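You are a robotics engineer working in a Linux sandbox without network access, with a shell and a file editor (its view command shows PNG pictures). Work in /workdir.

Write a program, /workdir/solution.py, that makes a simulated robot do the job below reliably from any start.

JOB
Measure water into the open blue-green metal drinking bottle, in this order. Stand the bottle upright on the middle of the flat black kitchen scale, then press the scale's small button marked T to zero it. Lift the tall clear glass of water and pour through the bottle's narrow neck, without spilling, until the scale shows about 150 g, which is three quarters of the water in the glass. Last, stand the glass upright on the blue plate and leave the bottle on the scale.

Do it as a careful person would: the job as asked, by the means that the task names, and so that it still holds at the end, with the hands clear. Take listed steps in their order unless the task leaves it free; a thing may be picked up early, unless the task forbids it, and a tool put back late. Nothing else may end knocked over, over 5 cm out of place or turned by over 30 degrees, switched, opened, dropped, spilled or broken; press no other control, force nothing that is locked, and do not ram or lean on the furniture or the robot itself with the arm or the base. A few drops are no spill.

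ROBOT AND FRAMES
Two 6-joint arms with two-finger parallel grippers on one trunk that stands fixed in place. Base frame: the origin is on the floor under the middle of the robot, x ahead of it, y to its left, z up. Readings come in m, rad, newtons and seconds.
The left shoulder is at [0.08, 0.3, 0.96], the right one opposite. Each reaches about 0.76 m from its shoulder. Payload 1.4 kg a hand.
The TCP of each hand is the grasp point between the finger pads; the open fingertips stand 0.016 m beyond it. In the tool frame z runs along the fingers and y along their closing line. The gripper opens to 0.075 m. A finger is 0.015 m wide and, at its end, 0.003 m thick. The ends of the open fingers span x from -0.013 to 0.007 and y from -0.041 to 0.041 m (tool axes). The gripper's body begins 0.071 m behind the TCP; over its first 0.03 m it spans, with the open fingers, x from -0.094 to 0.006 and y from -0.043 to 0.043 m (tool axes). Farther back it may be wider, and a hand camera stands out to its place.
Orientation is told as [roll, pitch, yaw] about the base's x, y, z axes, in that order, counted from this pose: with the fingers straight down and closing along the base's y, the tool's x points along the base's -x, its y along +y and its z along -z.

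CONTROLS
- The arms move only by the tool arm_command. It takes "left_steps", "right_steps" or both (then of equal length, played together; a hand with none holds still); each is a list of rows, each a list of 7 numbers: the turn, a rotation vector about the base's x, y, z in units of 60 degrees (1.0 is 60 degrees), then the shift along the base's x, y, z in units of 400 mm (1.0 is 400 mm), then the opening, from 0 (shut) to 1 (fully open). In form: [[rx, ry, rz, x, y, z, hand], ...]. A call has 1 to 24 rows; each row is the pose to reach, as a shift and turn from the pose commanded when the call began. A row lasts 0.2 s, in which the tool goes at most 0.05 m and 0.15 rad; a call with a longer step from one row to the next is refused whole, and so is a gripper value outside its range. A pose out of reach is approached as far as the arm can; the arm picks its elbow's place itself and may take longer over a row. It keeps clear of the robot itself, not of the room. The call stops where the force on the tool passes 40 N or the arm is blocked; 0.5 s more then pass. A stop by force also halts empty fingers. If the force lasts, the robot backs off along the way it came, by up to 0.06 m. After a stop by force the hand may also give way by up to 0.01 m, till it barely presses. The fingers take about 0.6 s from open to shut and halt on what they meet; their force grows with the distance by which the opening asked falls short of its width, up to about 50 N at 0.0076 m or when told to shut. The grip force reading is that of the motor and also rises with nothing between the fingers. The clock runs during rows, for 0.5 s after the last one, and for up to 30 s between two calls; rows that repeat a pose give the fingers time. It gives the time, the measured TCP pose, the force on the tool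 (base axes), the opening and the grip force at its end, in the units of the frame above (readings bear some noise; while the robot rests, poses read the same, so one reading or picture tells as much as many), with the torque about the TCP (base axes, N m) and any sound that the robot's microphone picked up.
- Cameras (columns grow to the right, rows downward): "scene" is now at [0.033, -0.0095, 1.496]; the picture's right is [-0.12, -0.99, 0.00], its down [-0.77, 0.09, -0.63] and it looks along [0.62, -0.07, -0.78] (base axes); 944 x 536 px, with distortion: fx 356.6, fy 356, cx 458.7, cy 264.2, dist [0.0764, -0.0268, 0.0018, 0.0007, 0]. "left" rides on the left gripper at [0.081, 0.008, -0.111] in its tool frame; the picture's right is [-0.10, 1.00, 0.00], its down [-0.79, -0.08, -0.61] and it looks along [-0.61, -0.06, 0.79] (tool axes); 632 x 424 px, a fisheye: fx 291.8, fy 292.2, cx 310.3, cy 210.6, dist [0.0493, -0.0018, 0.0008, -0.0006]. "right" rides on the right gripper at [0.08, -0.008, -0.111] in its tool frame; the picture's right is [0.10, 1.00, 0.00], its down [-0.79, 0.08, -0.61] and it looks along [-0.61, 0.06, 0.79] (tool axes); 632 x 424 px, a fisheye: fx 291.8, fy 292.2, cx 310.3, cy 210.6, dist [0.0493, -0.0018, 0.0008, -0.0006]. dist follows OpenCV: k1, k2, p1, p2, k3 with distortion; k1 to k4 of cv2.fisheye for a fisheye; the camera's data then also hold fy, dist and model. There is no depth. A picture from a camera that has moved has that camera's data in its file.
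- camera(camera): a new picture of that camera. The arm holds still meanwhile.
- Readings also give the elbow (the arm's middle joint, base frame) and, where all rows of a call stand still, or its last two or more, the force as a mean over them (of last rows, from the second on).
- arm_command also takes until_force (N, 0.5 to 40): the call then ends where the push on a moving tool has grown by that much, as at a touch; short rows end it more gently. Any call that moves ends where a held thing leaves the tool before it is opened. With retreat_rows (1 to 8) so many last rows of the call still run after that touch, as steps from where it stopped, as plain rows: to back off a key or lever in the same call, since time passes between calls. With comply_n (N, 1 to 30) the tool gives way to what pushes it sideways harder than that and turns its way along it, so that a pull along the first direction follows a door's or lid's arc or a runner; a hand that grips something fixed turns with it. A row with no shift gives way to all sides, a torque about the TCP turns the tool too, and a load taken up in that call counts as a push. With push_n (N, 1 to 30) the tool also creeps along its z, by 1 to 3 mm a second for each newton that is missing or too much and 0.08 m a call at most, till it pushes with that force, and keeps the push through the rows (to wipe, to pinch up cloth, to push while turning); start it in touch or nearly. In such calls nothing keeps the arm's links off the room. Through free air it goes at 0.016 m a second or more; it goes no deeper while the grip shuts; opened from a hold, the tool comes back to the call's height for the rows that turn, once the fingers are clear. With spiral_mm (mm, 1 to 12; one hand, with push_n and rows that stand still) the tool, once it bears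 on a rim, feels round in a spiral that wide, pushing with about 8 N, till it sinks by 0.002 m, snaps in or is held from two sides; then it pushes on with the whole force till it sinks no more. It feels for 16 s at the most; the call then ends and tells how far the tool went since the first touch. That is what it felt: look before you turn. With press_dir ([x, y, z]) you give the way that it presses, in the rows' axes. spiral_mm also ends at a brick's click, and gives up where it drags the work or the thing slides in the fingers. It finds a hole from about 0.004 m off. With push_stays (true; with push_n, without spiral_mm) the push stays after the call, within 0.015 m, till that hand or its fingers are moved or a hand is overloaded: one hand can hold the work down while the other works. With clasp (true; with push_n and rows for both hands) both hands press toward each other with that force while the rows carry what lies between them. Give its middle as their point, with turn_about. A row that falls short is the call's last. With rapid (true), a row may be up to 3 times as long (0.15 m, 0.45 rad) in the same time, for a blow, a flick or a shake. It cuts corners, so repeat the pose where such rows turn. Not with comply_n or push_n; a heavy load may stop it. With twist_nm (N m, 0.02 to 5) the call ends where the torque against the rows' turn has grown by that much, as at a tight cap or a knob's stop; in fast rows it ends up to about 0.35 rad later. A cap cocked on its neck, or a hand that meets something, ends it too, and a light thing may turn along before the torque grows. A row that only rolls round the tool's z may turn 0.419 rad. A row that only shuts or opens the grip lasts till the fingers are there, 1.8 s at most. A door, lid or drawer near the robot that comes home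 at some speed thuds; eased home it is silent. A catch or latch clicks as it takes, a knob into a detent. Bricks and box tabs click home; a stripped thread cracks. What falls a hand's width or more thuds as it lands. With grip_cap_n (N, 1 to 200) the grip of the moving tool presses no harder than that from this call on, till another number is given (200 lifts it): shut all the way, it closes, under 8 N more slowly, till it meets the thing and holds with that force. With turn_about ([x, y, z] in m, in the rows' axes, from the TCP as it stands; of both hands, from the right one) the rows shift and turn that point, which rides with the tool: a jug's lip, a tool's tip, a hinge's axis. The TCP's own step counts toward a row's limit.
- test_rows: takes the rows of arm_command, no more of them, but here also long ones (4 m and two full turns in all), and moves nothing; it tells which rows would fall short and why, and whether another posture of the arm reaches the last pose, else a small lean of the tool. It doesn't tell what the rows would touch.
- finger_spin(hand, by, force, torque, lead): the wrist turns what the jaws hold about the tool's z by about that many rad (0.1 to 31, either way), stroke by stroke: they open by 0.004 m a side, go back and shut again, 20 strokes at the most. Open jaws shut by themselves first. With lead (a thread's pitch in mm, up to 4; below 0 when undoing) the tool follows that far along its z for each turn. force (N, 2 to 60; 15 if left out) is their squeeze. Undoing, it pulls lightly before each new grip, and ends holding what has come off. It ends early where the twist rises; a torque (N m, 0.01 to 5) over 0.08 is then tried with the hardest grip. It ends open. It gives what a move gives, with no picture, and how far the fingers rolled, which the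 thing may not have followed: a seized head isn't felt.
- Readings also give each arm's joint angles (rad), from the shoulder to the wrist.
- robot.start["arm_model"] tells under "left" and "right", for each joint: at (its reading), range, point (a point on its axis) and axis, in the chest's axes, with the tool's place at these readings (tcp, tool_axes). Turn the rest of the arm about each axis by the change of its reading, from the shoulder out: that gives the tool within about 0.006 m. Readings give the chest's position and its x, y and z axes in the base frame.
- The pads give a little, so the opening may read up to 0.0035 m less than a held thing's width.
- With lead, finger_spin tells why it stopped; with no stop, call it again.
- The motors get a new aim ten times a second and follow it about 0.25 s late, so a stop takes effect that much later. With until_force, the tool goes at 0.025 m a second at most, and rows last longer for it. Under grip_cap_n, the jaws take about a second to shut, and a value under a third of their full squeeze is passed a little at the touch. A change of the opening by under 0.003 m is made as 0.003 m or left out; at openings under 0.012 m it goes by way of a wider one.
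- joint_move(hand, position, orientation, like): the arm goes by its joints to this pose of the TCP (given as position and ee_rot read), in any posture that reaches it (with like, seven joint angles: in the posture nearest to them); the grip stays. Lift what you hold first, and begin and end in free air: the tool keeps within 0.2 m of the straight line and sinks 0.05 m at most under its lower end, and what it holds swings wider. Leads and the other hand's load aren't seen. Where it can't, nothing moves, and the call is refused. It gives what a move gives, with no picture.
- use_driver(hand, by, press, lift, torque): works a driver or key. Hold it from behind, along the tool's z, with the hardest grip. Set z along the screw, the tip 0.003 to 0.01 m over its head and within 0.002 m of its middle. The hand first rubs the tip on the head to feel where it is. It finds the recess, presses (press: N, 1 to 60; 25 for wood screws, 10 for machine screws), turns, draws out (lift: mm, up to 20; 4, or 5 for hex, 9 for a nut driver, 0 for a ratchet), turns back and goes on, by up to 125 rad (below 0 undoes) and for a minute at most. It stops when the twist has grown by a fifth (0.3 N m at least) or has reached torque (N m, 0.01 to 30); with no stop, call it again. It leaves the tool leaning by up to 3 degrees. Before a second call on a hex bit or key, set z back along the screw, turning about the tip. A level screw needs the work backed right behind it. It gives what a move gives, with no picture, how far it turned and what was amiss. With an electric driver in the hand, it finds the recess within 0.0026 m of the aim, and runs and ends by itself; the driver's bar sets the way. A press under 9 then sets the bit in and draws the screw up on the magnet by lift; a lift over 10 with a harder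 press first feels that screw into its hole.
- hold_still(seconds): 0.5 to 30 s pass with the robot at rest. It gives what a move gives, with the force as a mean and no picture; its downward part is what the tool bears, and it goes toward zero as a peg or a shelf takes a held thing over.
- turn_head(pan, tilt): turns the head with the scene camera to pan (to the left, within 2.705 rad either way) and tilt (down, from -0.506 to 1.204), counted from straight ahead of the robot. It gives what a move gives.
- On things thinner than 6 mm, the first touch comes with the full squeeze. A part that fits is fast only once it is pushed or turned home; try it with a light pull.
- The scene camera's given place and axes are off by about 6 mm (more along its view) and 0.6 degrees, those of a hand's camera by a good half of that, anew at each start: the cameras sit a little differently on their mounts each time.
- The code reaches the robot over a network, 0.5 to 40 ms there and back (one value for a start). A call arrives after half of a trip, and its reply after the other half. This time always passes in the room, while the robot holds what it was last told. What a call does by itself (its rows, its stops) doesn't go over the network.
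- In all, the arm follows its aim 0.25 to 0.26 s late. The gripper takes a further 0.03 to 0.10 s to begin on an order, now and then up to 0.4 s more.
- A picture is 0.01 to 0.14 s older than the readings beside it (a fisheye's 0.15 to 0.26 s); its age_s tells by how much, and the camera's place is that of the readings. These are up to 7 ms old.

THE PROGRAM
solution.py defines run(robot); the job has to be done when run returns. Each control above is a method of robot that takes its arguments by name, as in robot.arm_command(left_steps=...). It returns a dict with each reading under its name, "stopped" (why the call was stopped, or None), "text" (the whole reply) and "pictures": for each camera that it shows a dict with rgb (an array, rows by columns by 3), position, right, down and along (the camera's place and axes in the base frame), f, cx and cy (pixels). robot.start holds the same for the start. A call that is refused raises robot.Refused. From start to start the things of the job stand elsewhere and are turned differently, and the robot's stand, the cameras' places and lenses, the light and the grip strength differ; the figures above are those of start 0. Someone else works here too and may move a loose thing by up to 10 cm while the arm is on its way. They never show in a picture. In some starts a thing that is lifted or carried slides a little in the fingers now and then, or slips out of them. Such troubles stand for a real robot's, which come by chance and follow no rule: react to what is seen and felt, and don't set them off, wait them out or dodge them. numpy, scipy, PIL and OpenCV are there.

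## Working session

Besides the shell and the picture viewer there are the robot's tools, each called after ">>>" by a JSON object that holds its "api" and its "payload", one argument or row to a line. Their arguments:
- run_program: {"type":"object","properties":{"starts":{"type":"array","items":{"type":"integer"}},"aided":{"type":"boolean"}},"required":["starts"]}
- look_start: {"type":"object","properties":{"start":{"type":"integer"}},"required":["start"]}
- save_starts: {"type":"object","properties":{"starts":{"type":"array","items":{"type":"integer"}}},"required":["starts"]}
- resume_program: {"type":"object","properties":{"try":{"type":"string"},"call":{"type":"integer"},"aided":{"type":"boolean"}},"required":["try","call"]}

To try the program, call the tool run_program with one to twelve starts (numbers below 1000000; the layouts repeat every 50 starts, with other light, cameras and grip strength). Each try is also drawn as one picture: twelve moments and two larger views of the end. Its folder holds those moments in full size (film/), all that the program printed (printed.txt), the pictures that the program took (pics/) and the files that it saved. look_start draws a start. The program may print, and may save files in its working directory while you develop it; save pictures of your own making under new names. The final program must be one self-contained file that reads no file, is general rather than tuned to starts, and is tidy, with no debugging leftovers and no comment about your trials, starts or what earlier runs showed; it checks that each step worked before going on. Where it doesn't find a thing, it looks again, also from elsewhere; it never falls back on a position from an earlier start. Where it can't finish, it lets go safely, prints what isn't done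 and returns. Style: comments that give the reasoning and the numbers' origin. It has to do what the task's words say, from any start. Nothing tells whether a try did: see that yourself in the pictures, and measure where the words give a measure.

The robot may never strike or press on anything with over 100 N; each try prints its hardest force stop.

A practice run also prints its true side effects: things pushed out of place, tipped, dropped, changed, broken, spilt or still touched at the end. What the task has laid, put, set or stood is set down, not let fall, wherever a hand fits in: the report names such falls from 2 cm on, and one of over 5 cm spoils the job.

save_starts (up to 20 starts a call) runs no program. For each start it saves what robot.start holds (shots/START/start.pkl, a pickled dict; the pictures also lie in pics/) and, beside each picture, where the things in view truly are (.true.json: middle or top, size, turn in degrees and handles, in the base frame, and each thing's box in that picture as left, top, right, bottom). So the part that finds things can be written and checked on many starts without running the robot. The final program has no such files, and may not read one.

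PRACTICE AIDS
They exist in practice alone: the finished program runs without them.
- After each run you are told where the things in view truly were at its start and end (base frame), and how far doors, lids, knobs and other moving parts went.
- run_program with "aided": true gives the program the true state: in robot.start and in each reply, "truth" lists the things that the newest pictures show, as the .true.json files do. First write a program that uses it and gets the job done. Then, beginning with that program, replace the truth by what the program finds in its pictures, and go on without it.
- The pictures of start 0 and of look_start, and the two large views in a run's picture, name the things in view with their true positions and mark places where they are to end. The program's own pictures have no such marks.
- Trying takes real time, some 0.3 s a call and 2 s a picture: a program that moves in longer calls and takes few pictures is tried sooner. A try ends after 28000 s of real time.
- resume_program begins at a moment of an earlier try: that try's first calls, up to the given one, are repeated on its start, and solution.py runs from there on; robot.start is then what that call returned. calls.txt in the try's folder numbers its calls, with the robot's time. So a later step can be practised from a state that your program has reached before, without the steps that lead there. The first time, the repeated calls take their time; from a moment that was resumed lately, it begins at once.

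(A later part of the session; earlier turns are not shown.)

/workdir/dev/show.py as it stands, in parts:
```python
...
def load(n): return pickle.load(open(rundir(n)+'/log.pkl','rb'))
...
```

>>> {"api": "run_program", "payload": {
  "starts": [20030,31007,42013,53021,64026,75033,86038,97044,108001,119016,130029,141047],
  "aided": false
}}

```text
start 20030: the program ran to its end; ended at 326 s after 395 calls; force stops 0; side effects: none; picture: runs/034_start20030/film.png
truly, at the start (base frame, m): drinking bottle middle [0.553, 0.277, 1.007], turned -116.0 degrees; kitchen scale pan top [0.698, 0.05, 0.928], turned -90.0 degrees; kitchen scale tare button middle [0.594, -0.005, 0.929], slid to -0.0 (shut 0.0, open 0.002); tall glass middle [0.63, -0.193, 0.985], turned 33.0 degrees; side plate middle [0.805, -0.14, 0.92], turned -90.0 degrees; dishwasher power button middle [0.477, 0.288, 0.771], slid to -0.0 (shut 0.0, open 0.002); dishwasher program dial middle [0.468, 0.228, 0.777], turned to 0.0 degrees (shut 0.0, open 240.0); dishwasher start button middle [0.477, -0.052, 0.771], slid to -0.0 (shut 0.0, open 0.002); steel scourer middle [0.68, -0.3, 0.926]; mug middle [0.6, -0.618, 0.957], turned -90.0 degrees; top drawer middle [0.686, -0.51, 0.778], slid to 0.0 (shut 0.0, open 0.475); dish brush middle [0.77, -0.42, 0.93], turned -90.0 degrees; teaspoon middle [0.8, -0.27, 0.917], turned -5.0 degrees; second drawer middle [0.686, -0.51, 0.634], slid to 0.0 (shut 0.0, open 0.475)
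truly, at the end (base frame, m): drinking bottle middle [0.684, 0.043, 1.025], turned -136.0 degrees; kitchen scale pan top [0.698, 0.05, 0.928], turned -90.0 degrees; kitchen scale tare button middle [0.594, -0.005, 0.929], slid to -0.0 (shut 0.0, open 0.002); tall glass middle [0.766, -0.147, 0.993], turned 37.0 degrees; side plate middle [0.805, -0.14, 0.92], turned -90.0 degrees; dishwasher power button middle [0.477, 0.288, 0.771], slid to -0.0 (shut 0.0, open 0.002); dishwasher program dial middle [0.468, 0.228, 0.777], turned to 0.0 degrees (shut 0.0, open 240.0); mug middle [0.6, -0.618, 0.957], turned -90.0 degrees
truly, parts that move: kitchen scale tare button slides from 0 (shut) to 2 (open) mm: -0 at the start, -0 to -0 on the way, -0 at the end; dishwasher power button slides from 0 (shut) to 2 (open) mm: -0 at the start, -0 to -0 on the way, -0 at the end; dishwasher program dial turns from 0 (shut) to 240 (open) degrees: 0 at the start, 0 to 0 on the way, 0 at the end; dishwasher start button slides from 0 (shut) to 2 (open) mm: -0 at the start, -0 to -0 on the way, -0 at the end; top drawer slides from 0 (shut) to 475 (open) mm: 0 at the start, 0 to 0 on the way, 0 at the end; second drawer slides from 0 (shut) to 475 (open) mm: 0 at the start, 0 to 0 on the way, 0 at the end; wall cupboard light button slides from 0 (shut) to 2 (open) mm: -0 at the start, -0 to -0 on the way, -0 at the end
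Done. The scale showed 151 g.

start 31007: the program ran to its end; ended at 241 s after 275 calls; force stops 0; side effects: none; picture: runs/034_start31007/film.png
truly, at the start (base frame, m): drinking bottle middle [0.58, 0.225, 1.007], turned -100.0 degrees; kitchen scale pan top [0.698, 0.05, 0.928], turned -90.0 degrees; kitchen scale tare button middle [0.594, -0.005, 0.929], slid to -0.0 (shut 0.0, open 0.002); tall glass middle [0.638, -0.145, 0.985], turned 36.0 degrees; side plate middle [0.805, -0.14, 0.92], turned -90.0 degrees; dishwasher power button middle [0.477, 0.288, 0.771], slid to -0.0 (shut 0.0, open 0.002); dishwasher program dial middle [0.468, 0.228, 0.777], turned to 0.0 degrees (shut 0.0, open 240.0); steel scourer middle [0.68, -0.3, 0.926]; dishwasher start button middle [0.477, -0.052, 0.771], slid to -0.0 (shut 0.0, open 0.002); mug middle [0.6, -0.618, 0.957], turned -90.0 degrees; top drawer middle [0.686, -0.51, 0.778], slid to 0.0 (shut 0.0, open 0.475); kitchen scale middle [0.68, 0.05, 0.919], turned -90.0 degrees; dish brush middle [0.77, -0.42, 0.93], turned -90.0 degrees; teaspoon middle [0.8, -0.27, 0.917], turned -5.0 degrees; second drawer middle [0.686, -0.51, 0.634], slid to 0.0 (shut 0.0, open 0.475); side plate middle [0.835, 0.31, 0.92], turned -90.0 degrees
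truly, at the end (base frame, m): drinking bottle middle [0.683, 0.041, 1.025], turned -115.0 degrees; kitchen scale pan top [0.698, 0.05, 0.928], turned -90.0 degrees; kitchen scale tare button middle [0.594, -0.005, 0.929], slid to -0.0 (shut 0.0, open 0.002); tall glass middle [0.776, -0.146, 0.991], turned 33.0 degrees; side plate middle [0.805, -0.14, 0.92], turned -90.0 degrees; dishwasher power button middle [0.477, 0.288, 0.771], slid to -0.0 (shut 0.0, open 0.002); dishwasher program dial middle [0.468, 0.228, 0.777], turned to 0.0 degrees (shut 0.0, open 240.0); mug middle [0.6, -0.618, 0.957], turned -90.0 degrees
truly, parts that move: kitchen scale tare button slides from 0 (shut) to 2 (open) mm: -0 at the start, -0 to 1 on the way, -0 at the end; dishwasher power button slides from 0 (shut) to 2 (open) mm: -0 at the start, -0 to -0 on the way, -0 at the end; dishwasher program dial turns from 0 (shut) to 240 (open) degrees: 0 at the start, 0 to 0 on the way, 0 at the end; dishwasher start button slides from 0 (shut) to 2 (open) mm: -0 at the start, -0 to -0 on the way, -0 at the end; top drawer slides from 0 (shut) to 475 (open) mm: 0 at the start, 0 to 0 on the way, 0 at the end; second drawer slides from 0 (shut) to 475 (open) mm: 0 at the start, 0 to 0 on the way, 0 at the end; wall cupboard light button slides from 0 (shut) to 2 (open) mm: -0 at the start, -0 to -0 on the way, -0 at the end
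Done. The scale showed 150 g.

start 42013: the program ran to its end; ended at 262 s after 310 calls; force stops 0; side effects: none; picture: runs/034_start42013/film.png
truly, at the start (base frame, m): drinking bottle middle [0.441, 0.212, 1.007], turned 70.0 degrees; kitchen scale pan top [0.598, 0.0, 0.928], turned -90.0 degrees; kitchen scale tare button middle [0.494, -0.055, 0.929], slid to -0.0 (shut 0.0, open 0.002); tall glass middle [0.525, -0.215, 0.985], turned 118.0 degrees; side plate middle [0.705, -0.19, 0.92], turned -90.0 degrees; dishwasher power button middle [0.377, 0.238, 0.771], slid to -0.0 (shut 0.0, open 0.002); dishwasher start button middle [0.377, -0.102, 0.771], slid to -0.0 (shut 0.0, open 0.002); dishwasher program dial middle [0.368, 0.178, 0.777], turned to 0.0 degrees (shut 0.0, open 240.0); steel scourer middle [0.58, -0.35, 0.926]; kitchen scale middle [0.58, 0.0, 0.919], turned -90.0 degrees; teaspoon middle [0.7, -0.32, 0.917], turned -5.0 degrees; top drawer middle [0.586, -0.56, 0.778], slid to 0.0 (shut 0.0, open 0.475)
truly, at the end (base frame, m): drinking bottle middle [0.6, 0.003, 1.025], turned 54.0 degrees; kitchen scale pan top [0.598, 0.0, 0.928], turned -90.0 degrees; kitchen scale tare button middle [0.494, -0.055, 0.929], slid to -0.0 (shut 0.0, open 0.002); tall glass middle [0.701, -0.192, 0.991], turned 115.0 degrees; side plate middle [0.705, -0.19, 0.92], turned -90.0 degrees; dishwasher power button middle [0.377, 0.238, 0.771], slid to -0.0 (shut 0.0, open 0.002); steel scourer middle [0.58, -0.35, 0.926]; mug middle [0.5, -0.668, 0.957], turned -90.0 degrees; dishwasher program dial middle [0.368, 0.178, 0.777], turned to 0.0 degrees (shut 0.0, open 240.0)
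truly, parts that move: kitchen scale tare button slides from 0 (shut) to 2 (open) mm: -0 at the start, -0 to 0.9 on the way, -0 at the end; dishwasher power button slides from 0 (shut) to 2 (open) mm: -0 at the start, -0 to -0 on the way, -0 at the end; dishwasher start button slides from 0 (shut) to 2 (open) mm: -0 at the start, -0 to -0 on the way, -0 at the end; dishwasher program dial turns from 0 (shut) to 240 (open) degrees: 0 at the start, 0 to 0 on the way, 0 at the end; top drawer slides from 0 (shut) to 475 (open) mm: 0 at the start, 0 to 0 on the way, 0 at the end; wall cupboard light button slides from 0 (shut) to 2 (open) mm: -0 at the start, -0 to -0 on the way, -0 at the end
Done. The scale showed 149 g.

start 53021: the program ran to its end; ended at 250 s after 285 calls; force stops 0; side effects: none; picture: runs/034_start53021/film.png
truly, at the start (base frame, m): drinking bottle middle [0.573, 0.232, 1.007], turned -164.0 degrees; kitchen scale pan top [0.698, 0.05, 0.928], turned -90.0 degrees; kitchen scale tare button middle [0.594, -0.005, 0.929], slid to -0.0 (shut 0.0, open 0.002); tall glass middle [0.62, -0.191, 0.985], turned 110.0 degrees; side plate middle [0.805, -0.14, 0.92], turned -90.0 degrees; dishwasher power button middle [0.477, 0.288, 0.771], slid to -0.0 (shut 0.0, open 0.002); dishwasher program dial middle [0.468, 0.228, 0.777], turned to 0.0 degrees (shut 0.0, open 240.0); steel scourer middle [0.68, -0.3, 0.926]; dishwasher start button middle [0.477, -0.052, 0.771], slid to -0.0 (shut 0.0, open 0.002); mug middle [0.6, -0.618, 0.957], turned -90.0 degrees; top drawer middle [0.686, -0.51, 0.778], slid to 0.0 (shut 0.0, open 0.475); kitchen scale middle [0.68, 0.05, 0.919], turned -90.0 degrees; dish brush middle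 [0.77, -0.42, 0.93], turned -90.0 degrees; teaspoon middle [0.8, -0.27, 0.917], turned -5.0 degrees; second drawer middle [0.686, -0.51, 0.634], slid to 0.0 (shut 0.0, open 0.475); side plate middle [0.835, 0.31, 0.92], turned -90.0 degrees
truly, at the end (base frame, m): drinking bottle middle [0.687, 0.04, 1.025], turned -177.0 degrees; kitchen scale pan top [0.698, 0.05, 0.928], turned -90.0 degrees; kitchen scale tare button middle [0.594, -0.005, 0.929], slid to -0.0 (shut 0.0, open 0.002); tall glass middle [0.789, -0.147, 0.991], turned 113.0 degrees; side plate middle [0.805, -0.14, 0.92], turned -90.0 degrees; dishwasher power button middle [0.477, 0.288, 0.771], slid to -0.0 (shut 0.0, open 0.002); dishwasher program dial middle [0.468, 0.228, 0.777], turned to 0.0 degrees (shut 0.0, open 240.0); mug middle [0.6, -0.618, 0.957], turned -90.0 degrees
truly, parts that move: kitchen scale tare button slides from 0 (shut) to 2 (open) mm: -0 at the start, -0 to 0.7 on the way, -0 at the end; dishwasher power button slides from 0 (shut) to 2 (open) mm: -0 at the start, -0 to -0 on the way, -0 at the end; dishwasher program dial turns from 0 (shut) to 240 (open) degrees: 0 at the start, 0 to 0 on the way, 0 at the end; dishwasher start button slides from 0 (shut) to 2 (open) mm: -0 at the start, -0 to -0 on the way, -0 at the end; top drawer slides from 0 (shut) to 475 (open) mm: 0 at the start, 0 to 0 on the way, 0 at the end; second drawer slides from 0 (shut) to 475 (open) mm: 0 at the start, 0 to 0 on the way, 0 at the end; wall cupboard light button slides from 0 (shut) to 2 (open) mm: -0 at the start, -0 to -0 on the way, -0 at the end
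Done. The scale showed 146 g.

start 64026: the program ran to its end; ended at 259 s after 292 calls; force stops 0; side effects: none; picture: runs/034_start64026/film.png
truly, at the start (base frame, m): drinking bottle middle [0.605, 0.224, 1.007], turned 90.0 degrees; kitchen scale pan top [0.698, 0.05, 0.928], turned -90.0 degrees; kitchen scale tare button middle [0.594, -0.005, 0.929], slid to -0.0 (shut 0.0, open 0.002); tall glass middle [0.584, -0.128, 0.985], turned 93.0 degrees; side plate middle [0.805, -0.14, 0.92], turned -90.0 degrees; dishwasher power button middle [0.477, 0.288, 0.771], slid to -0.0 (shut 0.0, open 0.002); dishwasher program dial middle [0.468, 0.228, 0.777], turned to 0.0 degrees (shut 0.0, open 240.0); steel scourer middle [0.68, -0.3, 0.926]; dishwasher start button middle [0.477, -0.052, 0.771], slid to -0.0 (shut 0.0, open 0.002); mug middle [0.6, -0.618, 0.957], turned -90.0 degrees; top drawer middle [0.686, -0.51, 0.778], slid to 0.0 (shut 0.0, open 0.475); kitchen scale middle [0.68, 0.05, 0.919], turned -90.0 degrees; dish brush middle [0.77, -0.42, 0.93], turned -90.0 degrees; teaspoon middle [0.8, -0.27, 0.917], turned -5.0 degrees; second drawer middle [0.686, -0.51, 0.634], slid to 0.0 (shut 0.0, open 0.475); side plate middle [0.835, 0.31, 0.92], turned -90.0 degrees
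truly, at the end (base frame, m): drinking bottle middle [0.683, 0.043, 1.025], turned 80.0 degrees; kitchen scale pan top [0.698, 0.05, 0.928], turned -90.0 degrees; kitchen scale tare button middle [0.594, -0.005, 0.929], slid to -0.0 (shut 0.0, open 0.002); tall glass middle [0.79, -0.145, 0.991], turned 88.0 degrees; side plate middle [0.805, -0.14, 0.92], turned -90.0 degrees; dishwasher power button middle [0.477, 0.288, 0.771], slid to -0.0 (shut 0.0, open 0.002); dishwasher program dial middle [0.468, 0.228, 0.777], turned to 0.0 degrees (shut 0.0, open 240.0); mug middle [0.6, -0.618, 0.957], turned -90.0 degrees
truly, parts that move: kitchen scale tare button slides from 0 (shut) to 2 (open) mm: -0 at the start, -0 to 1.3 on the way, -0 at the end; dishwasher power button slides from 0 (shut) to 2 (open) mm: -0 at the start, -0 to -0 on the way, -0 at the end; dishwasher program dial turns from 0 (shut) to 240 (open) degrees: 0 at the start, 0 to 0 on the way, 0 at the end; dishwasher start button slides from 0 (shut) to 2 (open) mm: -0 at the start, -0 to -0 on the way, -0 at the end; top drawer slides from 0 (shut) to 475 (open) mm: 0 at the start, 0 to 0 on the way, 0 at the end; second drawer slides from 0 (shut) to 475 (open) mm: 0 at the start, 0 to 0 on the way, 0 at the end; wall cupboard light button slides from 0 (shut) to 2 (open) mm: -0 at the start, -0 to -0 on the way, -0 at the end
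Done. The scale showed 150 g.

start 75033: the program ran to its end; ended at 378 s after 425 calls; force stops 0; side effects: none; picture: runs/034_start75033/film.png
truly, at the start (base frame, m): drinking bottle middle [0.534, 0.17, 1.007], turned 82.0 degrees; kitchen scale pan top [0.548, 0.0, 0.928], turned -90.0 degrees; kitchen scale tare button middle [0.444, -0.055, 0.929], slid to -0.0 (shut 0.0, open 0.002); tall glass middle [0.354, -0.19, 0.985], turned -9.0 degrees; side plate middle [0.655, -0.19, 0.92], turned -90.0 degrees; dishwasher power button middle [0.327, 0.238, 0.771], slid to -0.0 (shut 0.0, open 0.002); dishwasher program dial middle [0.318, 0.178, 0.777], turned to 0.0 degrees (shut 0.0, open 240.0); mug middle [0.45, -0.668, 0.957], turned -90.0 degrees; steel scourer middle [0.53, -0.35, 0.926]; tumbler middle [0.41, -0.77, 0.956], turned -90.0 degrees; kitchen scale middle [0.53, 0.0, 0.919], turned -90.0 degrees; dish brush middle [0.62, -0.47, 0.93], turned -90.0 degrees; side plate middle [0.685, 0.26, 0.92], turned -90.0 degrees; top drawer middle [0.536, -0.56, 0.778], slid to 0.0 (shut 0.0, open 0.475); dishwasher start button middle [0.327, -0.102, 0.771], slid to -0.0 (shut 0.0, open 0.002)
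truly, at the end (base frame, m): drinking bottle middle [0.548, 0.006, 1.025], turned 66.0 degrees; kitchen scale pan top [0.548, 0.0, 0.928], turned -90.0 degrees; kitchen scale tare button middle [0.444, -0.055, 0.929], slid to -0.0 (shut 0.0, open 0.002); tall glass middle [0.661, -0.187, 0.991], turned -16.0 degrees; side plate middle [0.655, -0.19, 0.92], turned -90.0 degrees; steel scourer middle [0.53, -0.35, 0.926]; dishwasher power button middle [0.327, 0.238, 0.771], slid to -0.0 (shut 0.0, open 0.002); mug middle [0.45, -0.668, 0.957], turned -90.0 degrees; dishwasher program dial middle [0.318, 0.178, 0.777], turned to 0.0 degrees (shut 0.0, open 240.0); dish brush middle [0.62, -0.47, 0.93], turned -90.0 degrees; dishwasher start button middle [0.327, -0.102, 0.771], slid to -0.0 (shut 0.0, open 0.002); tumbler middle [0.41, -0.77, 0.956], turned -90.0 degrees
truly, parts that move: kitchen scale tare button slides from 0 (shut) to 2 (open) mm: -0 at the start, -0 to 1.9 on the way, -0 at the end; dishwasher power button slides from 0 (shut) to 2 (open) mm: -0 at the start, -0 to -0 on the way, -0 at the end; dishwasher program dial turns from 0 (shut) to 240 (open) degrees: 0 at the start, 0 to 0 on the way, 0 at the end; top drawer slides from 0 (shut) to 475 (open) mm: 0 at the start, 0 to 0 on the way, 0 at the end; dishwasher start button slides from 0 (shut) to 2 (open) mm: -0 at the start, -0 to -0 on the way, -0 at the end; wall cupboard light button slides from 0 (shut) to 2 (open) mm: -0 at the start, -0 to -0 on the way, -0 at the end
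Trouble: the glass slid in the fingers.
Done. The scale showed 149 g.

start 86038: the program ran to its end; ended at 253 s after 296 calls; force stops 0; side effects: none; picture: runs/034_start86038/film.png
truly, at the start (base frame, m): drinking bottle middle [0.489, 0.123, 1.007], turned -160.0 degrees; kitchen scale pan top [0.598, -0.05, 0.928], turned -90.0 degrees; kitchen scale tare button middle [0.494, -0.105, 0.929], slid to -0.0 (shut 0.0, open 0.002); tall glass middle [0.44, -0.211, 0.985], turned -138.0 degrees; side plate middle [0.705, -0.24, 0.92], turned -90.0 degrees; dishwasher power button middle [0.377, 0.188, 0.771], slid to -0.0 (shut 0.0, open 0.002); dishwasher program dial middle [0.368, 0.128, 0.777], turned to 0.0 degrees (shut 0.0, open 240.0); dishwasher start button middle [0.377, -0.152, 0.771], slid to -0.0 (shut 0.0, open 0.002); steel scourer middle [0.58, -0.4, 0.926]; top drawer middle [0.586, -0.61, 0.778], slid to 0.0 (shut 0.0, open 0.475); mug middle [0.5, -0.718, 0.957], turned -90.0 degrees; kitchen scale middle [0.58, -0.05, 0.919], turned -90.0 degrees; dish brush middle [0.67, -0.52, 0.93], turned -90.0 degrees; teaspoon middle [0.7, -0.37, 0.917], turned -5.0 degrees; side plate middle [0.735, 0.21, 0.92], turned -90.0 degrees
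truly, at the end (base frame, m): drinking bottle middle [0.598, -0.049, 1.025], turned -170.0 degrees; kitchen scale pan top [0.598, -0.05, 0.928], turned -90.0 degrees; kitchen scale tare button middle [0.494, -0.105, 0.929], slid to -0.0 (shut 0.0, open 0.002); tall glass middle [0.706, -0.242, 0.991], turned -148.0 degrees; side plate middle [0.705, -0.24, 0.92], turned -90.0 degrees; steel scourer middle [0.58, -0.4, 0.926]; dishwasher power button middle [0.377, 0.188, 0.771], slid to -0.0 (shut 0.0, open 0.002); dishwasher program dial middle [0.368, 0.128, 0.777], turned to 0.0 degrees (shut 0.0, open 240.0); dishwasher start button middle [0.377, -0.152, 0.771], slid to -0.0 (shut 0.0, open 0.002); mug middle [0.5, -0.718, 0.957], turned -90.0 degrees
truly, parts that move: kitchen scale tare button slides from 0 (shut) to 2 (open) mm: -0 at the start, -0 to 0.4 on the way, -0 at the end; dishwasher power button slides from 0 (shut) to 2 (open) mm: -0 at the start, -0 to -0 on the way, -0 at the end; dishwasher program dial turns from 0 (shut) to 240 (open) degrees: 0 at the start, 0 to 0 on the way, 0 at the end; dishwasher start button slides from 0 (shut) to 2 (open) mm: -0 at the start, -0 to -0 on the way, -0 at the end; top drawer slides from 0 (shut) to 475 (open) mm: 0 at the start, 0 to 0 on the way, 0 at the end; wall cupboard light button slides from 0 (shut) to 2 (open) mm: -0 at the start, -0 to -0 on the way, -0 at the end
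Done. The scale showed 150 g.

start 97044: the program ran to its end; ended at 275 s after 309 calls; force stops 0; side effects: none; picture: runs/034_start97044/film.png
truly, at the start (base frame, m): drinking bottle middle [0.474, 0.112, 1.007], turned 59.0 degrees; kitchen scale pan top [0.598, -0.05, 0.928], turned -90.0 degrees; kitchen scale tare button middle [0.494, -0.105, 0.929], slid to -0.0 (shut 0.0, open 0.002); tall glass middle [0.525, -0.292, 0.985], turned 129.0 degrees; side plate middle [0.705, -0.24, 0.92], turned -90.0 degrees; dishwasher power button middle [0.377, 0.188, 0.771], slid to -0.0 (shut 0.0, open 0.002); dishwasher start button middle [0.377, -0.152, 0.771], slid to -0.0 (shut 0.0, open 0.002); dishwasher program dial middle [0.368, 0.128, 0.777], turned to 0.0 degrees (shut 0.0, open 240.0); steel scourer middle [0.58, -0.4, 0.926]; kitchen scale middle [0.58, -0.05, 0.919], turned -90.0 degrees; side plate middle [0.735, 0.21, 0.92], turned -90.0 degrees; teaspoon middle [0.7, -0.37, 0.917], turned -5.0 degrees
truly, at the end (base frame, m): drinking bottle middle [0.597, -0.047, 1.025], turned 47.0 degrees; kitchen scale pan top [0.598, -0.05, 0.928], turned -90.0 degrees; kitchen scale tare button middle [0.494, -0.105, 0.929], slid to -0.0 (shut 0.0, open 0.002); tall glass middle [0.705, -0.24, 0.991], turned 134.0 degrees; side plate middle [0.705, -0.24, 0.92], turned -90.0 degrees; steel scourer middle [0.58, -0.4, 0.926]; dishwasher power button middle [0.377, 0.188, 0.771], slid to -0.0 (shut 0.0, open 0.002); dishwasher program dial middle [0.368, 0.128, 0.777], turned to 0.0 degrees (shut 0.0, open 240.0); dishwasher start button middle [0.377, -0.152, 0.771], slid to -0.0 (shut 0.0, open 0.002); mug middle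 [0.5, -0.718, 0.957], turned -90.0 degrees
truly, parts that move: kitchen scale tare button slides from 0 (shut) to 2 (open) mm: -0 at the start, -0 to 0.9 on the way, -0 at the end; dishwasher power button slides from 0 (shut) to 2 (open) mm: -0 at the start, -0 to -0 on the way, -0 at the end; dishwasher start button slides from 0 (shut) to 2 (open) mm: -0 at the start, -0 to -0 on the way, -0 at the end; dishwasher program dial turns from 0 (shut) to 240 (open) degrees: 0 at the start, 0 to 0 on the way, 0 at the end; top drawer slides from 0 (shut) to 475 (open) mm: 0 at the start, 0 to 0 on the way, 0 at the end; wall cupboard light button slides from 0 (shut) to 2 (open) mm: -0 at the start, -0 to -0 on the way, -0 at the end
Done. The scale showed 147 g.

start 108001: the program ran to its end; ended at 268 s after 304 calls; force stops 0; side effects: none; picture: runs/034_start108001/film.png
truly, at the start (base frame, m): drinking bottle middle [0.445, 0.139, 1.007], turned -58.0 degrees; kitchen scale pan top [0.598, -0.05, 0.928], turned -90.0 degrees; kitchen scale tare button middle [0.494, -0.105, 0.929], slid to -0.0 (shut 0.0, open 0.002); tall glass middle [0.555, -0.313, 0.985], turned 174.0 degrees; side plate middle [0.705, -0.24, 0.92], turned -90.0 degrees; dishwasher power button middle [0.377, 0.188, 0.771], slid to -0.0 (shut 0.0, open 0.002); dishwasher start button middle [0.377, -0.152, 0.771], slid to -0.0 (shut 0.0, open 0.002); dishwasher program dial middle [0.368, 0.128, 0.777], turned to 0.0 degrees (shut 0.0, open 240.0); steel scourer middle [0.58, -0.4, 0.926]; kitchen scale middle [0.58, -0.05, 0.919], turned -90.0 degrees; side plate middle [0.735, 0.21, 0.92], turned -90.0 degrees; teaspoon middle [0.7, -0.37, 0.917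], turned -5.0 degrees
truly, at the end (base frame, m): drinking bottle middle [0.599, -0.048, 1.025], turned -68.0 degrees; kitchen scale pan top [0.598, -0.05, 0.928], turned -90.0 degrees; kitchen scale tare button middle [0.494, -0.105, 0.929], slid to -0.0 (shut 0.0, open 0.002); tall glass middle [0.702, -0.244, 0.991], turned -179.0 degrees; side plate middle [0.705, -0.24, 0.92], turned -90.0 degrees; steel scourer middle [0.58, -0.4, 0.926]; dishwasher power button middle [0.377, 0.188, 0.771], slid to -0.0 (shut 0.0, open 0.002); dishwasher program dial middle [0.368, 0.128, 0.777], turned to 0.0 degrees (shut 0.0, open 240.0); dishwasher start button middle [0.377, -0.152, 0.771], slid to -0.0 (shut 0.0, open 0.002); mug middle [0.5, -0.718, 0.957], turned -90.0 degrees
truly, parts that move: kitchen scale tare button slides from 0 (shut) to 2 (open) mm: -0 at the start, -0 to 0.5 on the way, -0 at the end; dishwasher power button slides from 0 (shut) to 2 (open) mm: -0 at the start, -0 to -0 on the way, -0 at the end; dishwasher start button slides from 0 (shut) to 2 (open) mm: -0 at the start, -0 to -0 on the way, -0 at the end; dishwasher program dial turns from 0 (shut) to 240 (open) degrees: 0 at the start, 0 to 0 on the way, 0 at the end; top drawer slides from 0 (shut) to 475 (open) mm: 0 at the start, 0 to 0 on the way, 0 at the end; wall cupboard light button slides from 0 (shut) to 2 (open) mm: -0 at the start, -0 to -0 on the way, -0 at the end
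Done. The scale showed 147 g.

start 119016: the program ran to its end; ended at 259 s after 299 calls; force stops 0; side effects: none; picture: runs/034_start119016/film.png
truly, at the start (base frame, m): drinking bottle middle [0.42, 0.12, 1.007], turned 91.0 degrees; kitchen scale pan top [0.598, -0.05, 0.928], turned -90.0 degrees; kitchen scale tare button middle [0.494, -0.105, 0.929], slid to -0.0 (shut 0.0, open 0.002); tall glass middle [0.518, -0.243, 0.985], turned -21.0 degrees; side plate middle [0.705, -0.24, 0.92], turned -90.0 degrees; dishwasher start button middle [0.377, -0.152, 0.771], slid to -0.0 (shut 0.0, open 0.002); dishwasher power button middle [0.377, 0.188, 0.771], slid to -0.0 (shut 0.0, open 0.002); dishwasher program dial middle [0.368, 0.128, 0.777], turned to 0.0 degrees (shut 0.0, open 240.0); steel scourer middle [0.58, -0.4, 0.926]; kitchen scale middle [0.58, -0.05, 0.919], turned -90.0 degrees; teaspoon middle [0.7, -0.37, 0.917], turned -5.0 degrees; side plate middle [0.735, 0.21, 0.92], turned -90.0 degrees
truly, at the end (base frame, m): drinking bottle middle [0.598, -0.052, 1.025], turned 86.0 degrees; kitchen scale pan top [0.598, -0.05, 0.928], turned -90.0 degrees; kitchen scale tare button middle [0.494, -0.105, 0.929], slid to -0.0 (shut 0.0, open 0.002); tall glass middle [0.706, -0.239, 0.991], turned -22.0 degrees; side plate middle [0.705, -0.24, 0.92], turned -90.0 degrees; steel scourer middle [0.58, -0.4, 0.926]; dishwasher power button middle [0.377, 0.188, 0.771], slid to -0.0 (shut 0.0, open 0.002); dishwasher start button middle [0.377, -0.152, 0.771], slid to -0.0 (shut 0.0, open 0.002); dishwasher program dial middle [0.368, 0.128, 0.777], turned to 0.0 degrees (shut 0.0, open 240.0); mug middle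 [0.5, -0.718, 0.957], turned -90.0 degrees
truly, parts that move: kitchen scale tare button slides from 0 (shut) to 2 (open) mm: -0 at the start, -0 to 1.1 on the way, -0 at the end; dishwasher start button slides from 0 (shut) to 2 (open) mm: -0 at the start, -0 to -0 on the way, -0 at the end; dishwasher power button slides from 0 (shut) to 2 (open) mm: -0 at the start, -0 to -0 on the way, -0 at the end; dishwasher program dial turns from 0 (shut) to 240 (open) degrees: 0 at the start, 0 to 0 on the way, 0 at the end; wall cupboard light button slides from 0 (shut) to 2 (open) mm: -0 at the start, -0 to -0 on the way, -0 at the end
Done. The scale showed 151 g.

start 130029: the program ran to its end; ended at 249 s after 292 calls; force stops 0; side effects: none; picture: runs/034_start130029/film.png
truly, at the start (base frame, m): drinking bottle middle [0.576, 0.224, 1.007], turned 86.0 degrees; kitchen scale pan top [0.598, -0.05, 0.928], turned -90.0 degrees; kitchen scale tare button middle [0.494, -0.105, 0.929], slid to -0.0 (shut 0.0, open 0.002); tall glass middle [0.389, -0.187, 0.985], turned -142.0 degrees; side plate middle [0.705, -0.24, 0.92], turned -90.0 degrees; dishwasher power button middle [0.377, 0.188, 0.771], slid to -0.0 (shut 0.0, open 0.002); dishwasher program dial middle [0.368, 0.128, 0.777], turned to 0.0 degrees (shut 0.0, open 240.0); dishwasher start button middle [0.377, -0.152, 0.771], slid to -0.0 (shut 0.0, open 0.002); steel scourer middle [0.58, -0.4, 0.926]; top drawer middle [0.586, -0.61, 0.778], slid to 0.0 (shut 0.0, open 0.475); mug middle [0.5, -0.718, 0.957], turned -90.0 degrees; kitchen scale middle [0.58, -0.05, 0.919], turned -90.0 degrees; dish brush middle [0.67, -0.52, 0.93], turned -90.0 degrees; teaspoon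 middle [0.7, -0.37, 0.917], turned -5.0 degrees; side plate middle [0.735, 0.21, 0.92], turned -90.0 degrees
truly, at the end (base frame, m): drinking bottle middle [0.6, -0.046, 1.025], turned 64.0 degrees; kitchen scale pan top [0.598, -0.05, 0.928], turned -90.0 degrees; kitchen scale tare button middle [0.494, -0.105, 0.929], slid to -0.0 (shut 0.0, open 0.002); tall glass middle [0.704, -0.237, 0.991], turned -155.0 degrees; side plate middle [0.705, -0.24, 0.92], turned -90.0 degrees; steel scourer middle [0.58, -0.4, 0.926]; dishwasher power button middle [0.377, 0.188, 0.771], slid to -0.0 (shut 0.0, open 0.002); dishwasher program dial middle [0.368, 0.128, 0.777], turned to 0.0 degrees (shut 0.0, open 240.0); dishwasher start button middle [0.377, -0.152, 0.771], slid to -0.0 (shut 0.0, open 0.002); mug middle [0.5, -0.718, 0.957], turned -90.0 degrees
truly, parts that move: kitchen scale tare button slides from 0 (shut) to 2 (open) mm: -0 at the start, -0 to 1 on the way, -0 at the end; dishwasher power button slides from 0 (shut) to 2 (open) mm: -0 at the start, -0 to -0 on the way, -0 at the end; dishwasher program dial turns from 0 (shut) to 240 (open) degrees: 0 at the start, 0 to 0 on the way, 0 at the end; dishwasher start button slides from 0 (shut) to 2 (open) mm: -0 at the start, -0 to -0 on the way, -0 at the end; top drawer slides from 0 (shut) to 475 (open) mm: 0 at the start, 0 to 0 on the way, 0 at the end; wall cupboard light button slides from 0 (shut) to 2 (open) mm: -0 at the start, -0 to -0 on the way, -0 at the end
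Done. The scale showed 150 g.

start 141047: the program ran to its end; ended at 248 s after 287 calls; force stops 0; side effects: none; picture: runs/034_start141047/film.png
truly, at the start (base frame, m): drinking bottle middle [0.584, 0.234, 1.007], turned 61.0 degrees; kitchen scale pan top [0.698, -0.05, 0.928], turned -90.0 degrees; kitchen scale tare button middle [0.594, -0.105, 0.929], slid to -0.0 (shut 0.0, open 0.002); tall glass middle [0.542, -0.254, 0.985], turned 60.0 degrees; side plate middle [0.805, -0.24, 0.92], turned -90.0 degrees; dishwasher power button middle [0.477, 0.188, 0.771], slid to -0.0 (shut 0.0, open 0.002); dishwasher program dial middle [0.468, 0.128, 0.777], turned to 0.0 degrees (shut 0.0, open 240.0); dishwasher start button middle [0.477, -0.152, 0.771], slid to -0.0 (shut 0.0, open 0.002); steel scourer middle [0.68, -0.4, 0.926]; side plate middle [0.835, 0.21, 0.92], turned -90.0 degrees
truly, at the end (base frame, m): drinking bottle middle [0.682, -0.035, 1.025], turned 39.0 degrees; kitchen scale pan top [0.698, -0.05, 0.928], turned -90.0 degrees; kitchen scale tare button middle [0.594, -0.105, 0.929], slid to -0.0 (shut 0.0, open 0.002); tall glass middle [0.803, -0.241, 0.991], turned 59.0 degrees; side plate middle [0.805, -0.24, 0.92], turned -90.0 degrees; dishwasher power button middle [0.477, 0.188, 0.771], slid to -0.0 (shut 0.0, open 0.002)
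truly, parts that move: kitchen scale tare button slides from 0 (shut) to 2 (open) mm: -0 at the start, -0 to 0.5 on the way, -0 at the end; dishwasher power button slides from 0 (shut) to 2 (open) mm: -0 at the start, -0 to -0 on the way, -0 at the end; dishwasher program dial turns from 0 (shut) to 240 (open) degrees: 0 at the start, 0 to 0 on the way, 0 at the end; dishwasher start button slides from 0 (shut) to 2 (open) mm: -0 at the start, -0 to -0 on the way, -0 at the end; wall cupboard light button slides from 0 (shut) to 2 (open) mm: -0 at the start, -0 to -0 on the way, -0 at the end
Done. The scale showed 151 g.
```

```bash
cd /workdir && cat runs/034_start20030/printed.txt; echo ----; cat runs/034_start75033/printed.txt; echo ----; ls runs/034_start20030 runs/034_start20030/film; ls runs/034_start20030/pics | grep png | head -80; echo; sed -n 1,140p runs/034_start20030/calls.txt | cut -c1-170
```

```text
Done. The scale showed 151 g.
----
Trouble: the glass slid in the fingers.
Done. The scale showed 149 g.
----
runs/034_start20030:
calls.txt
film
film.png
pics
printed.txt
solution.py

runs/034_start20030/film:
00_0s.png
01_20s.png
02_39s.png
03_61s.png
04_76s.png
05_98s.png
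06_125s.png
07_152s.png
08_188s.png
09_233s.png
10_300s.png
11_326s.png
000_left.png
000_right.png
000_scene.png
006_left.png
013_right.png
015_scene.png
019_scene.png
020_left.png
022_scene.png
023_left.png
025_left.png
027_left.png
035_left.png
036_scene.png
038_left.png
040_left.png
043_left.png
045_left.png
047_left.png
048_scene.png
050_left.png
066_scene.png
070_scene.png
075_left.png
079_left.png
092_left.png
093_left.png
097_scene.png
098_right.png
106_scene.png
107_right.png
109_right.png
111_right.png
128_right.png
129_scene.png
136_right.png
141_right.png
148_right.png
149_right.png
156_right.png
161_right.png
162_right.png
169_right.png
173_right.png
174_right.png
180_right.png
184_right.png
187_right.png
190_right.png
191_right.png
196_right.png
199_right.png
202_right.png
205_right.png
209_right.png
212_right.png
213_right.png
216_right.png
219_right.png
222_right.png
226_right.png
229_right.png
232_right.png
233_right.png
236_right.png
239_right.png
243_right.png
246_right.png
249_right.png
252_right.png
253_right.png
255_right.png
256_left.png
258_right.png
259_left.png
261_right.png
262_left.png
264_right.png
265_left.png
268_right.png

1 2.2 s arm_command
2 5.3 s arm_command
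3 6.9 s arm_command
4 8.8 s arm_command
5 8.9 s camera
6 11.6 s arm_command
7 14.7 s arm_command
8 16.3 s arm_command
9 18.4 s arm_command
10 18.4 s camera
11 19.7 s turn_head
12 19.8 s camera
13 23.3 s arm_command
14 25.2 s arm_command
15 25.3 s camera
16 25.7 s camera
17 27.5 s arm_command
18 27.5 s camera
19 27.9 s camera
20 29.7 s arm_command
21 30.0 s camera
22 31.6 s arm_command
23 31.9 s camera
24 33.1 s arm_command
25 34.6 s arm_command
26 36.2 s arm_command
27 37.3 s arm_command
28 38.9 s arm_command
29 38.9 s camera
30 39.0 s camera
31 40.4 s arm_command
32 40.4 s camera
33 42.9 s arm_command
34 42.9 s camera
35 45.4 s arm_command
36 45.4 s camera
37 47.8 s arm_command
38 47.9 s camera
39 49.1 s arm_command
40 49.1 s camera
41 49.2 s camera
42 50.6 s arm_command
43 50.6 s camera
44 51.6 s arm_command
45 52.8 s arm_command
46 53.8 s arm_command
47 54.7 s arm_command
48 55.9 s arm_command
49 57.2 s arm_command
50 59.4 s arm_command
51 61.3 s arm_command
52 64.5 s arm_command
53 65.6 s arm_command
54 68.8 s arm_command
55 69.8 s turn_head
56 69.8 s camera
57 74.2 s arm_command
58 76.3 s arm_command
59 76.4 s camera
60 78.3 s arm_command
61 79.4 s arm_command
62 80.4 s arm_command
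63 81.3 s arm_command
64 81.6 s camera
65 83.3 s arm_command
66 84.4 s arm_command
67 84.7 s camera
68 85.7 s arm_command
69 86.7 s arm_command
70 87.6 s arm_command
71 88.6 s arm_command
72 89.5 s arm_command
73 91.3 s arm_command
74 92.8 s arm_command
75 96.0 s arm_command
76 98.3 s arm_command
77 98.6 s camera
78 98.7 s camera
79 101.5 s arm_command
80 104.0 s arm_command
81 104.1 s camera
82 104.5 s camera
83 106.5 s arm_command
84 107.7 s arm_command
85 108.6 s arm_command
86 109.5 s arm_command
87 110.5 s arm_command
88 111.6 s arm_command
89 111.7 s camera
90 112.1 s camera
91 113.9 s arm_command
92 114.2 s camera
93 115.8 s arm_command
94 116.0 s camera
95 117.2 s arm_command
96 118.2 s arm_command
97 119.1 s arm_command
98 120.5 s arm_command
99 122.0 s arm_command
100 122.8 s joint_move
101 123.5 s joint_move
102 124.3 s joint_move
103 125.0 s joint_move
104 126.1 s hold_still
105 126.8 s joint_move
106 127.6 s joint_move
107 128.4 s joint_move
108 129.4 s hold_still
109 129.4 s camera
110 129.5 s camera
111 130.5 s joint_move
112 131.3 s joint_move
113 132.1 s joint_move
114 132.8 s joint_move
115 133.7 s joint_move
116 134.7 s hold_still
117 134.7 s camera
118 135.6 s joint_move
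119 136.4 s joint_move
120 137.4 s hold_still
121 137.4 s camera
122 138.3 s joint_move
123 139.1 s joint_move
124 139.9 s joint_move
125 140.7 s joint_move
126 141.4 s joint_move
127 142.5 s hold_still
128 142.5 s camera
129 142.9 s camera
130 143.7 s joint_move
131 144.5 s joint_move
132 145.2 s joint_move
133 146.0 s joint_move
134 147.0 s hold_still
135 147.1 s camera
136 147.9 s joint_move
137 148.7 s joint_move
138 149.4 s joint_move
139 150.5 s hold_still
140 150.5 s camera
```

View /workdir/runs/034_start20030/film.png

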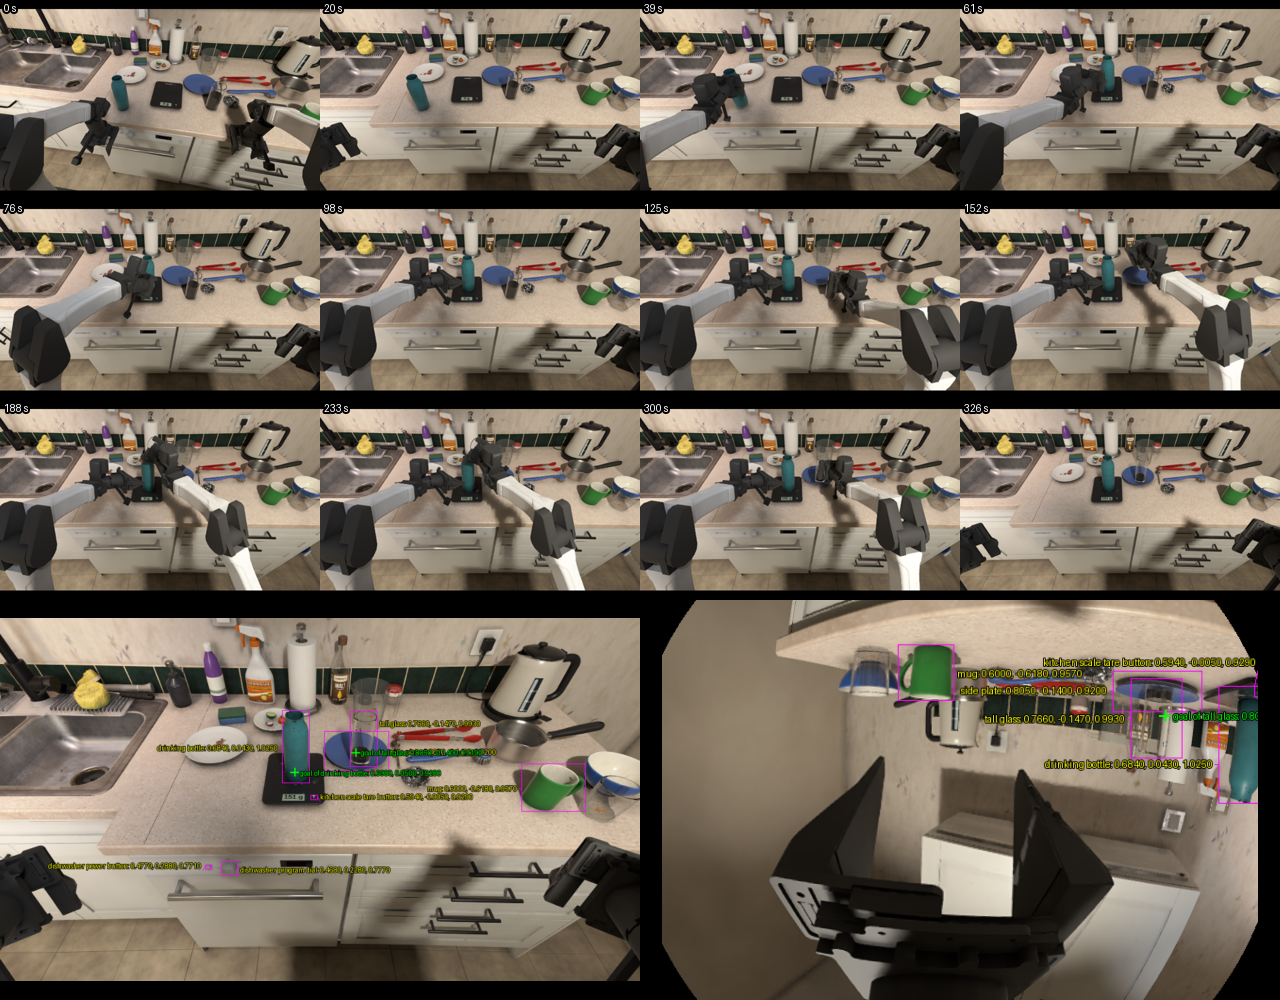

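View /workdir/runs/034_start75033/film.png

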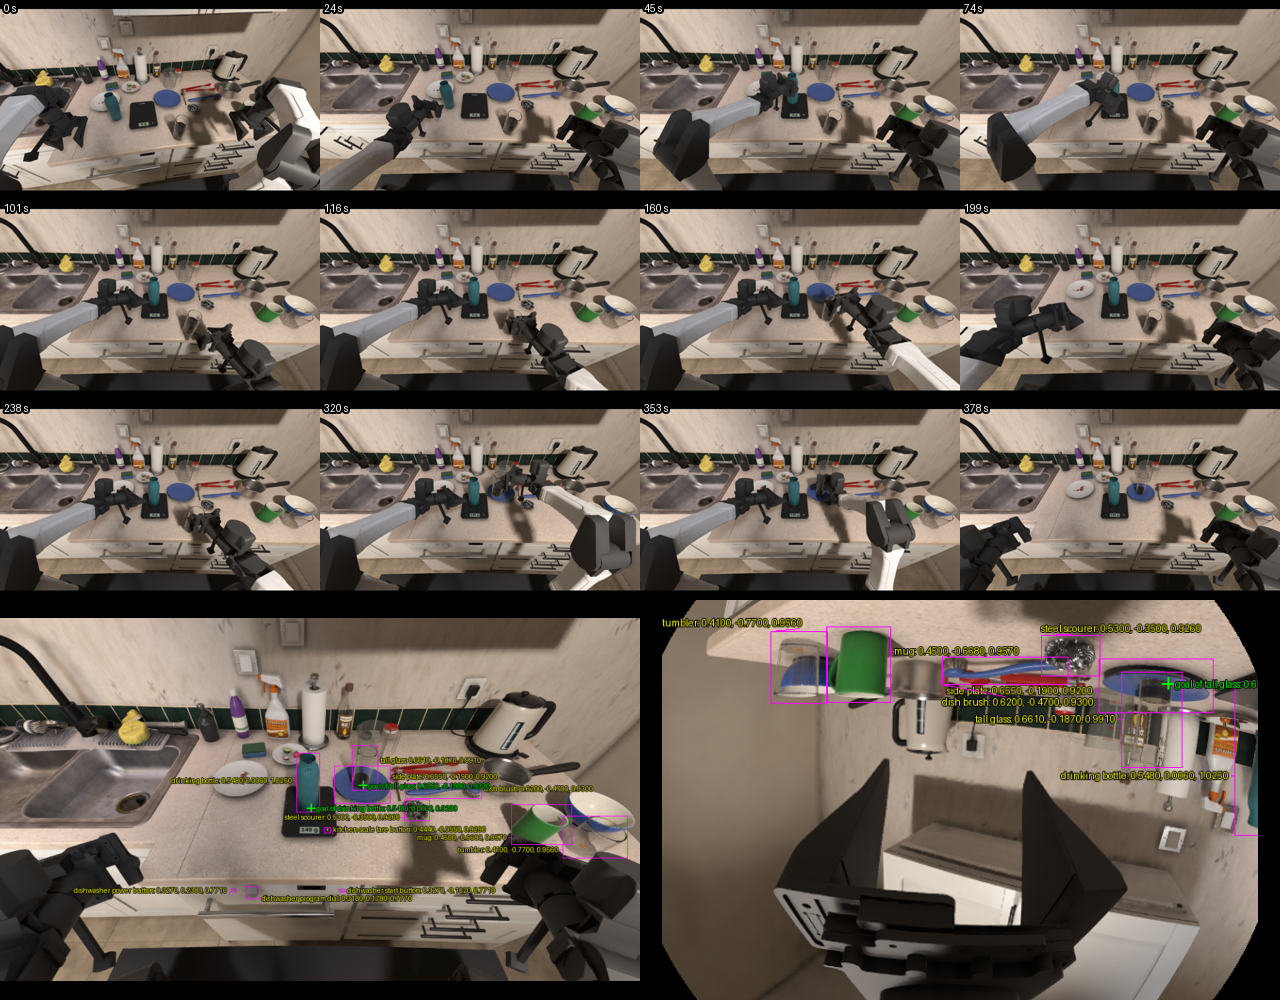

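```bash
cd /workdir && ls runs/034_start20030/pics | grep png | tail -25 | tr '\n' ' '; python3 - <<'E'
import cv2, numpy as np, glob, os
d='runs/034_start20030/pics/'
def lab(im,t):
    im=im.copy(); cv2.putText(im,t,(5,20),0,.6,(0,255,255),2); return im
row1=[lab(cv2.resize(cv2.imread(d+n+'.png'),(474,318)),n) for n in ('075_left','079_left','092_left')]
sc=sorted(glob.glob(d+'*_scene.png'))
def crop(p,box):
    im=cv2.imread(p); x0,y0,x1,y1=box
    return lab(cv2.resize(im[y0:y1,x0:x1],(474,318),interpolation=cv2.INTER_CUBIC),os.path.basename(p))
row2=[crop(d+'070_scene.png',(360,190,540,311)),crop(d+'097_scene.png',(360,190,540,311)),crop(sc[-1],(370,120,640,301))]
cv2.imwrite('dev/check_20030.png',np.vstack([np.hstack(row1),np.hstack(row2)]))
E
```

```text
305_left.png 306_left.png 307_left.png 313_right.png 329_right.png 335_right.png 345_right.png 348_right.png 349_left.png 350_scene.png 357_right.png 361_right.png 364_right.png 367_right.png 371_right.png 374_right.png 377_right.png 378_scene.png 382_right.png 385_right.png 389_right.png 393_right.png 396_right.png 399_right.png 430_scene.png 
```

View /workdir/dev/check_20030.png

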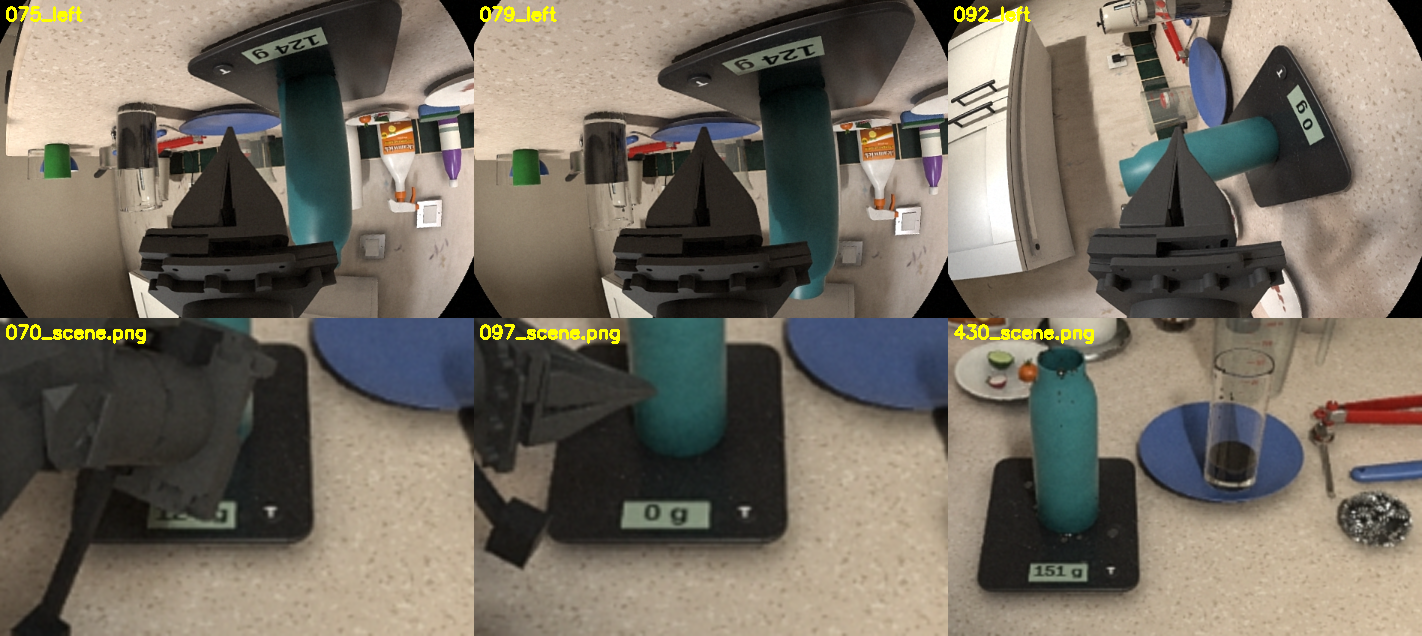

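```bash
cd /workdir && python3 - <<'E'
import cv2, numpy as np, glob, json
pans={20030:(.698,.05),31007:(.698,.05),42013:(.598,0),53021:(.698,.05),64026:(.698,.05),75033:(.548,0),86038:(.598,-.05),97044:(.598,-.05),108001:(.598,-.05),119016:(.598,-.05),130029:(.598,-.05),141047:(.698,-.05)}
tiles=[]
for s,(x,y) in pans.items():
    p=sorted(glob.glob(f'runs/034_start{s}/pics/*_scene.png'))[-1]
    im=cv2.imread(p)
    j=json.load(open(p[:-4]+'.json'))
    if 'position' not in j: j=next(v for v in j.values() if isinstance(v,dict) and 'position' in v)
    P=np.array([x+.02,y-.09,.99])-np.array(j['position'])
    f=j.get('f',j.get('fx'))
    z=P@np.array(j['along']); u=j['cx']+f*(P@np.array(j['right']))/z; v=j['cy']+f*(P@np.array(j['down']))/z
    c=cv2.getRectSubPix(im,(250,200),(float(u),float(v)+12))
    c=cv2.resize(c,(375,300),interpolation=cv2.INTER_CUBIC)
    cv2.putText(c,str(s),(5,20),0,.6,(0,255,255),2); tiles.append(c)
cv2.imwrite('dev/end_034.png',np.vstack([np.hstack(tiles[i:i+4]) for i in (0,4,8)]))
E
cmp solution.py final_032.py && echo unchanged
```

```text
unchanged
```

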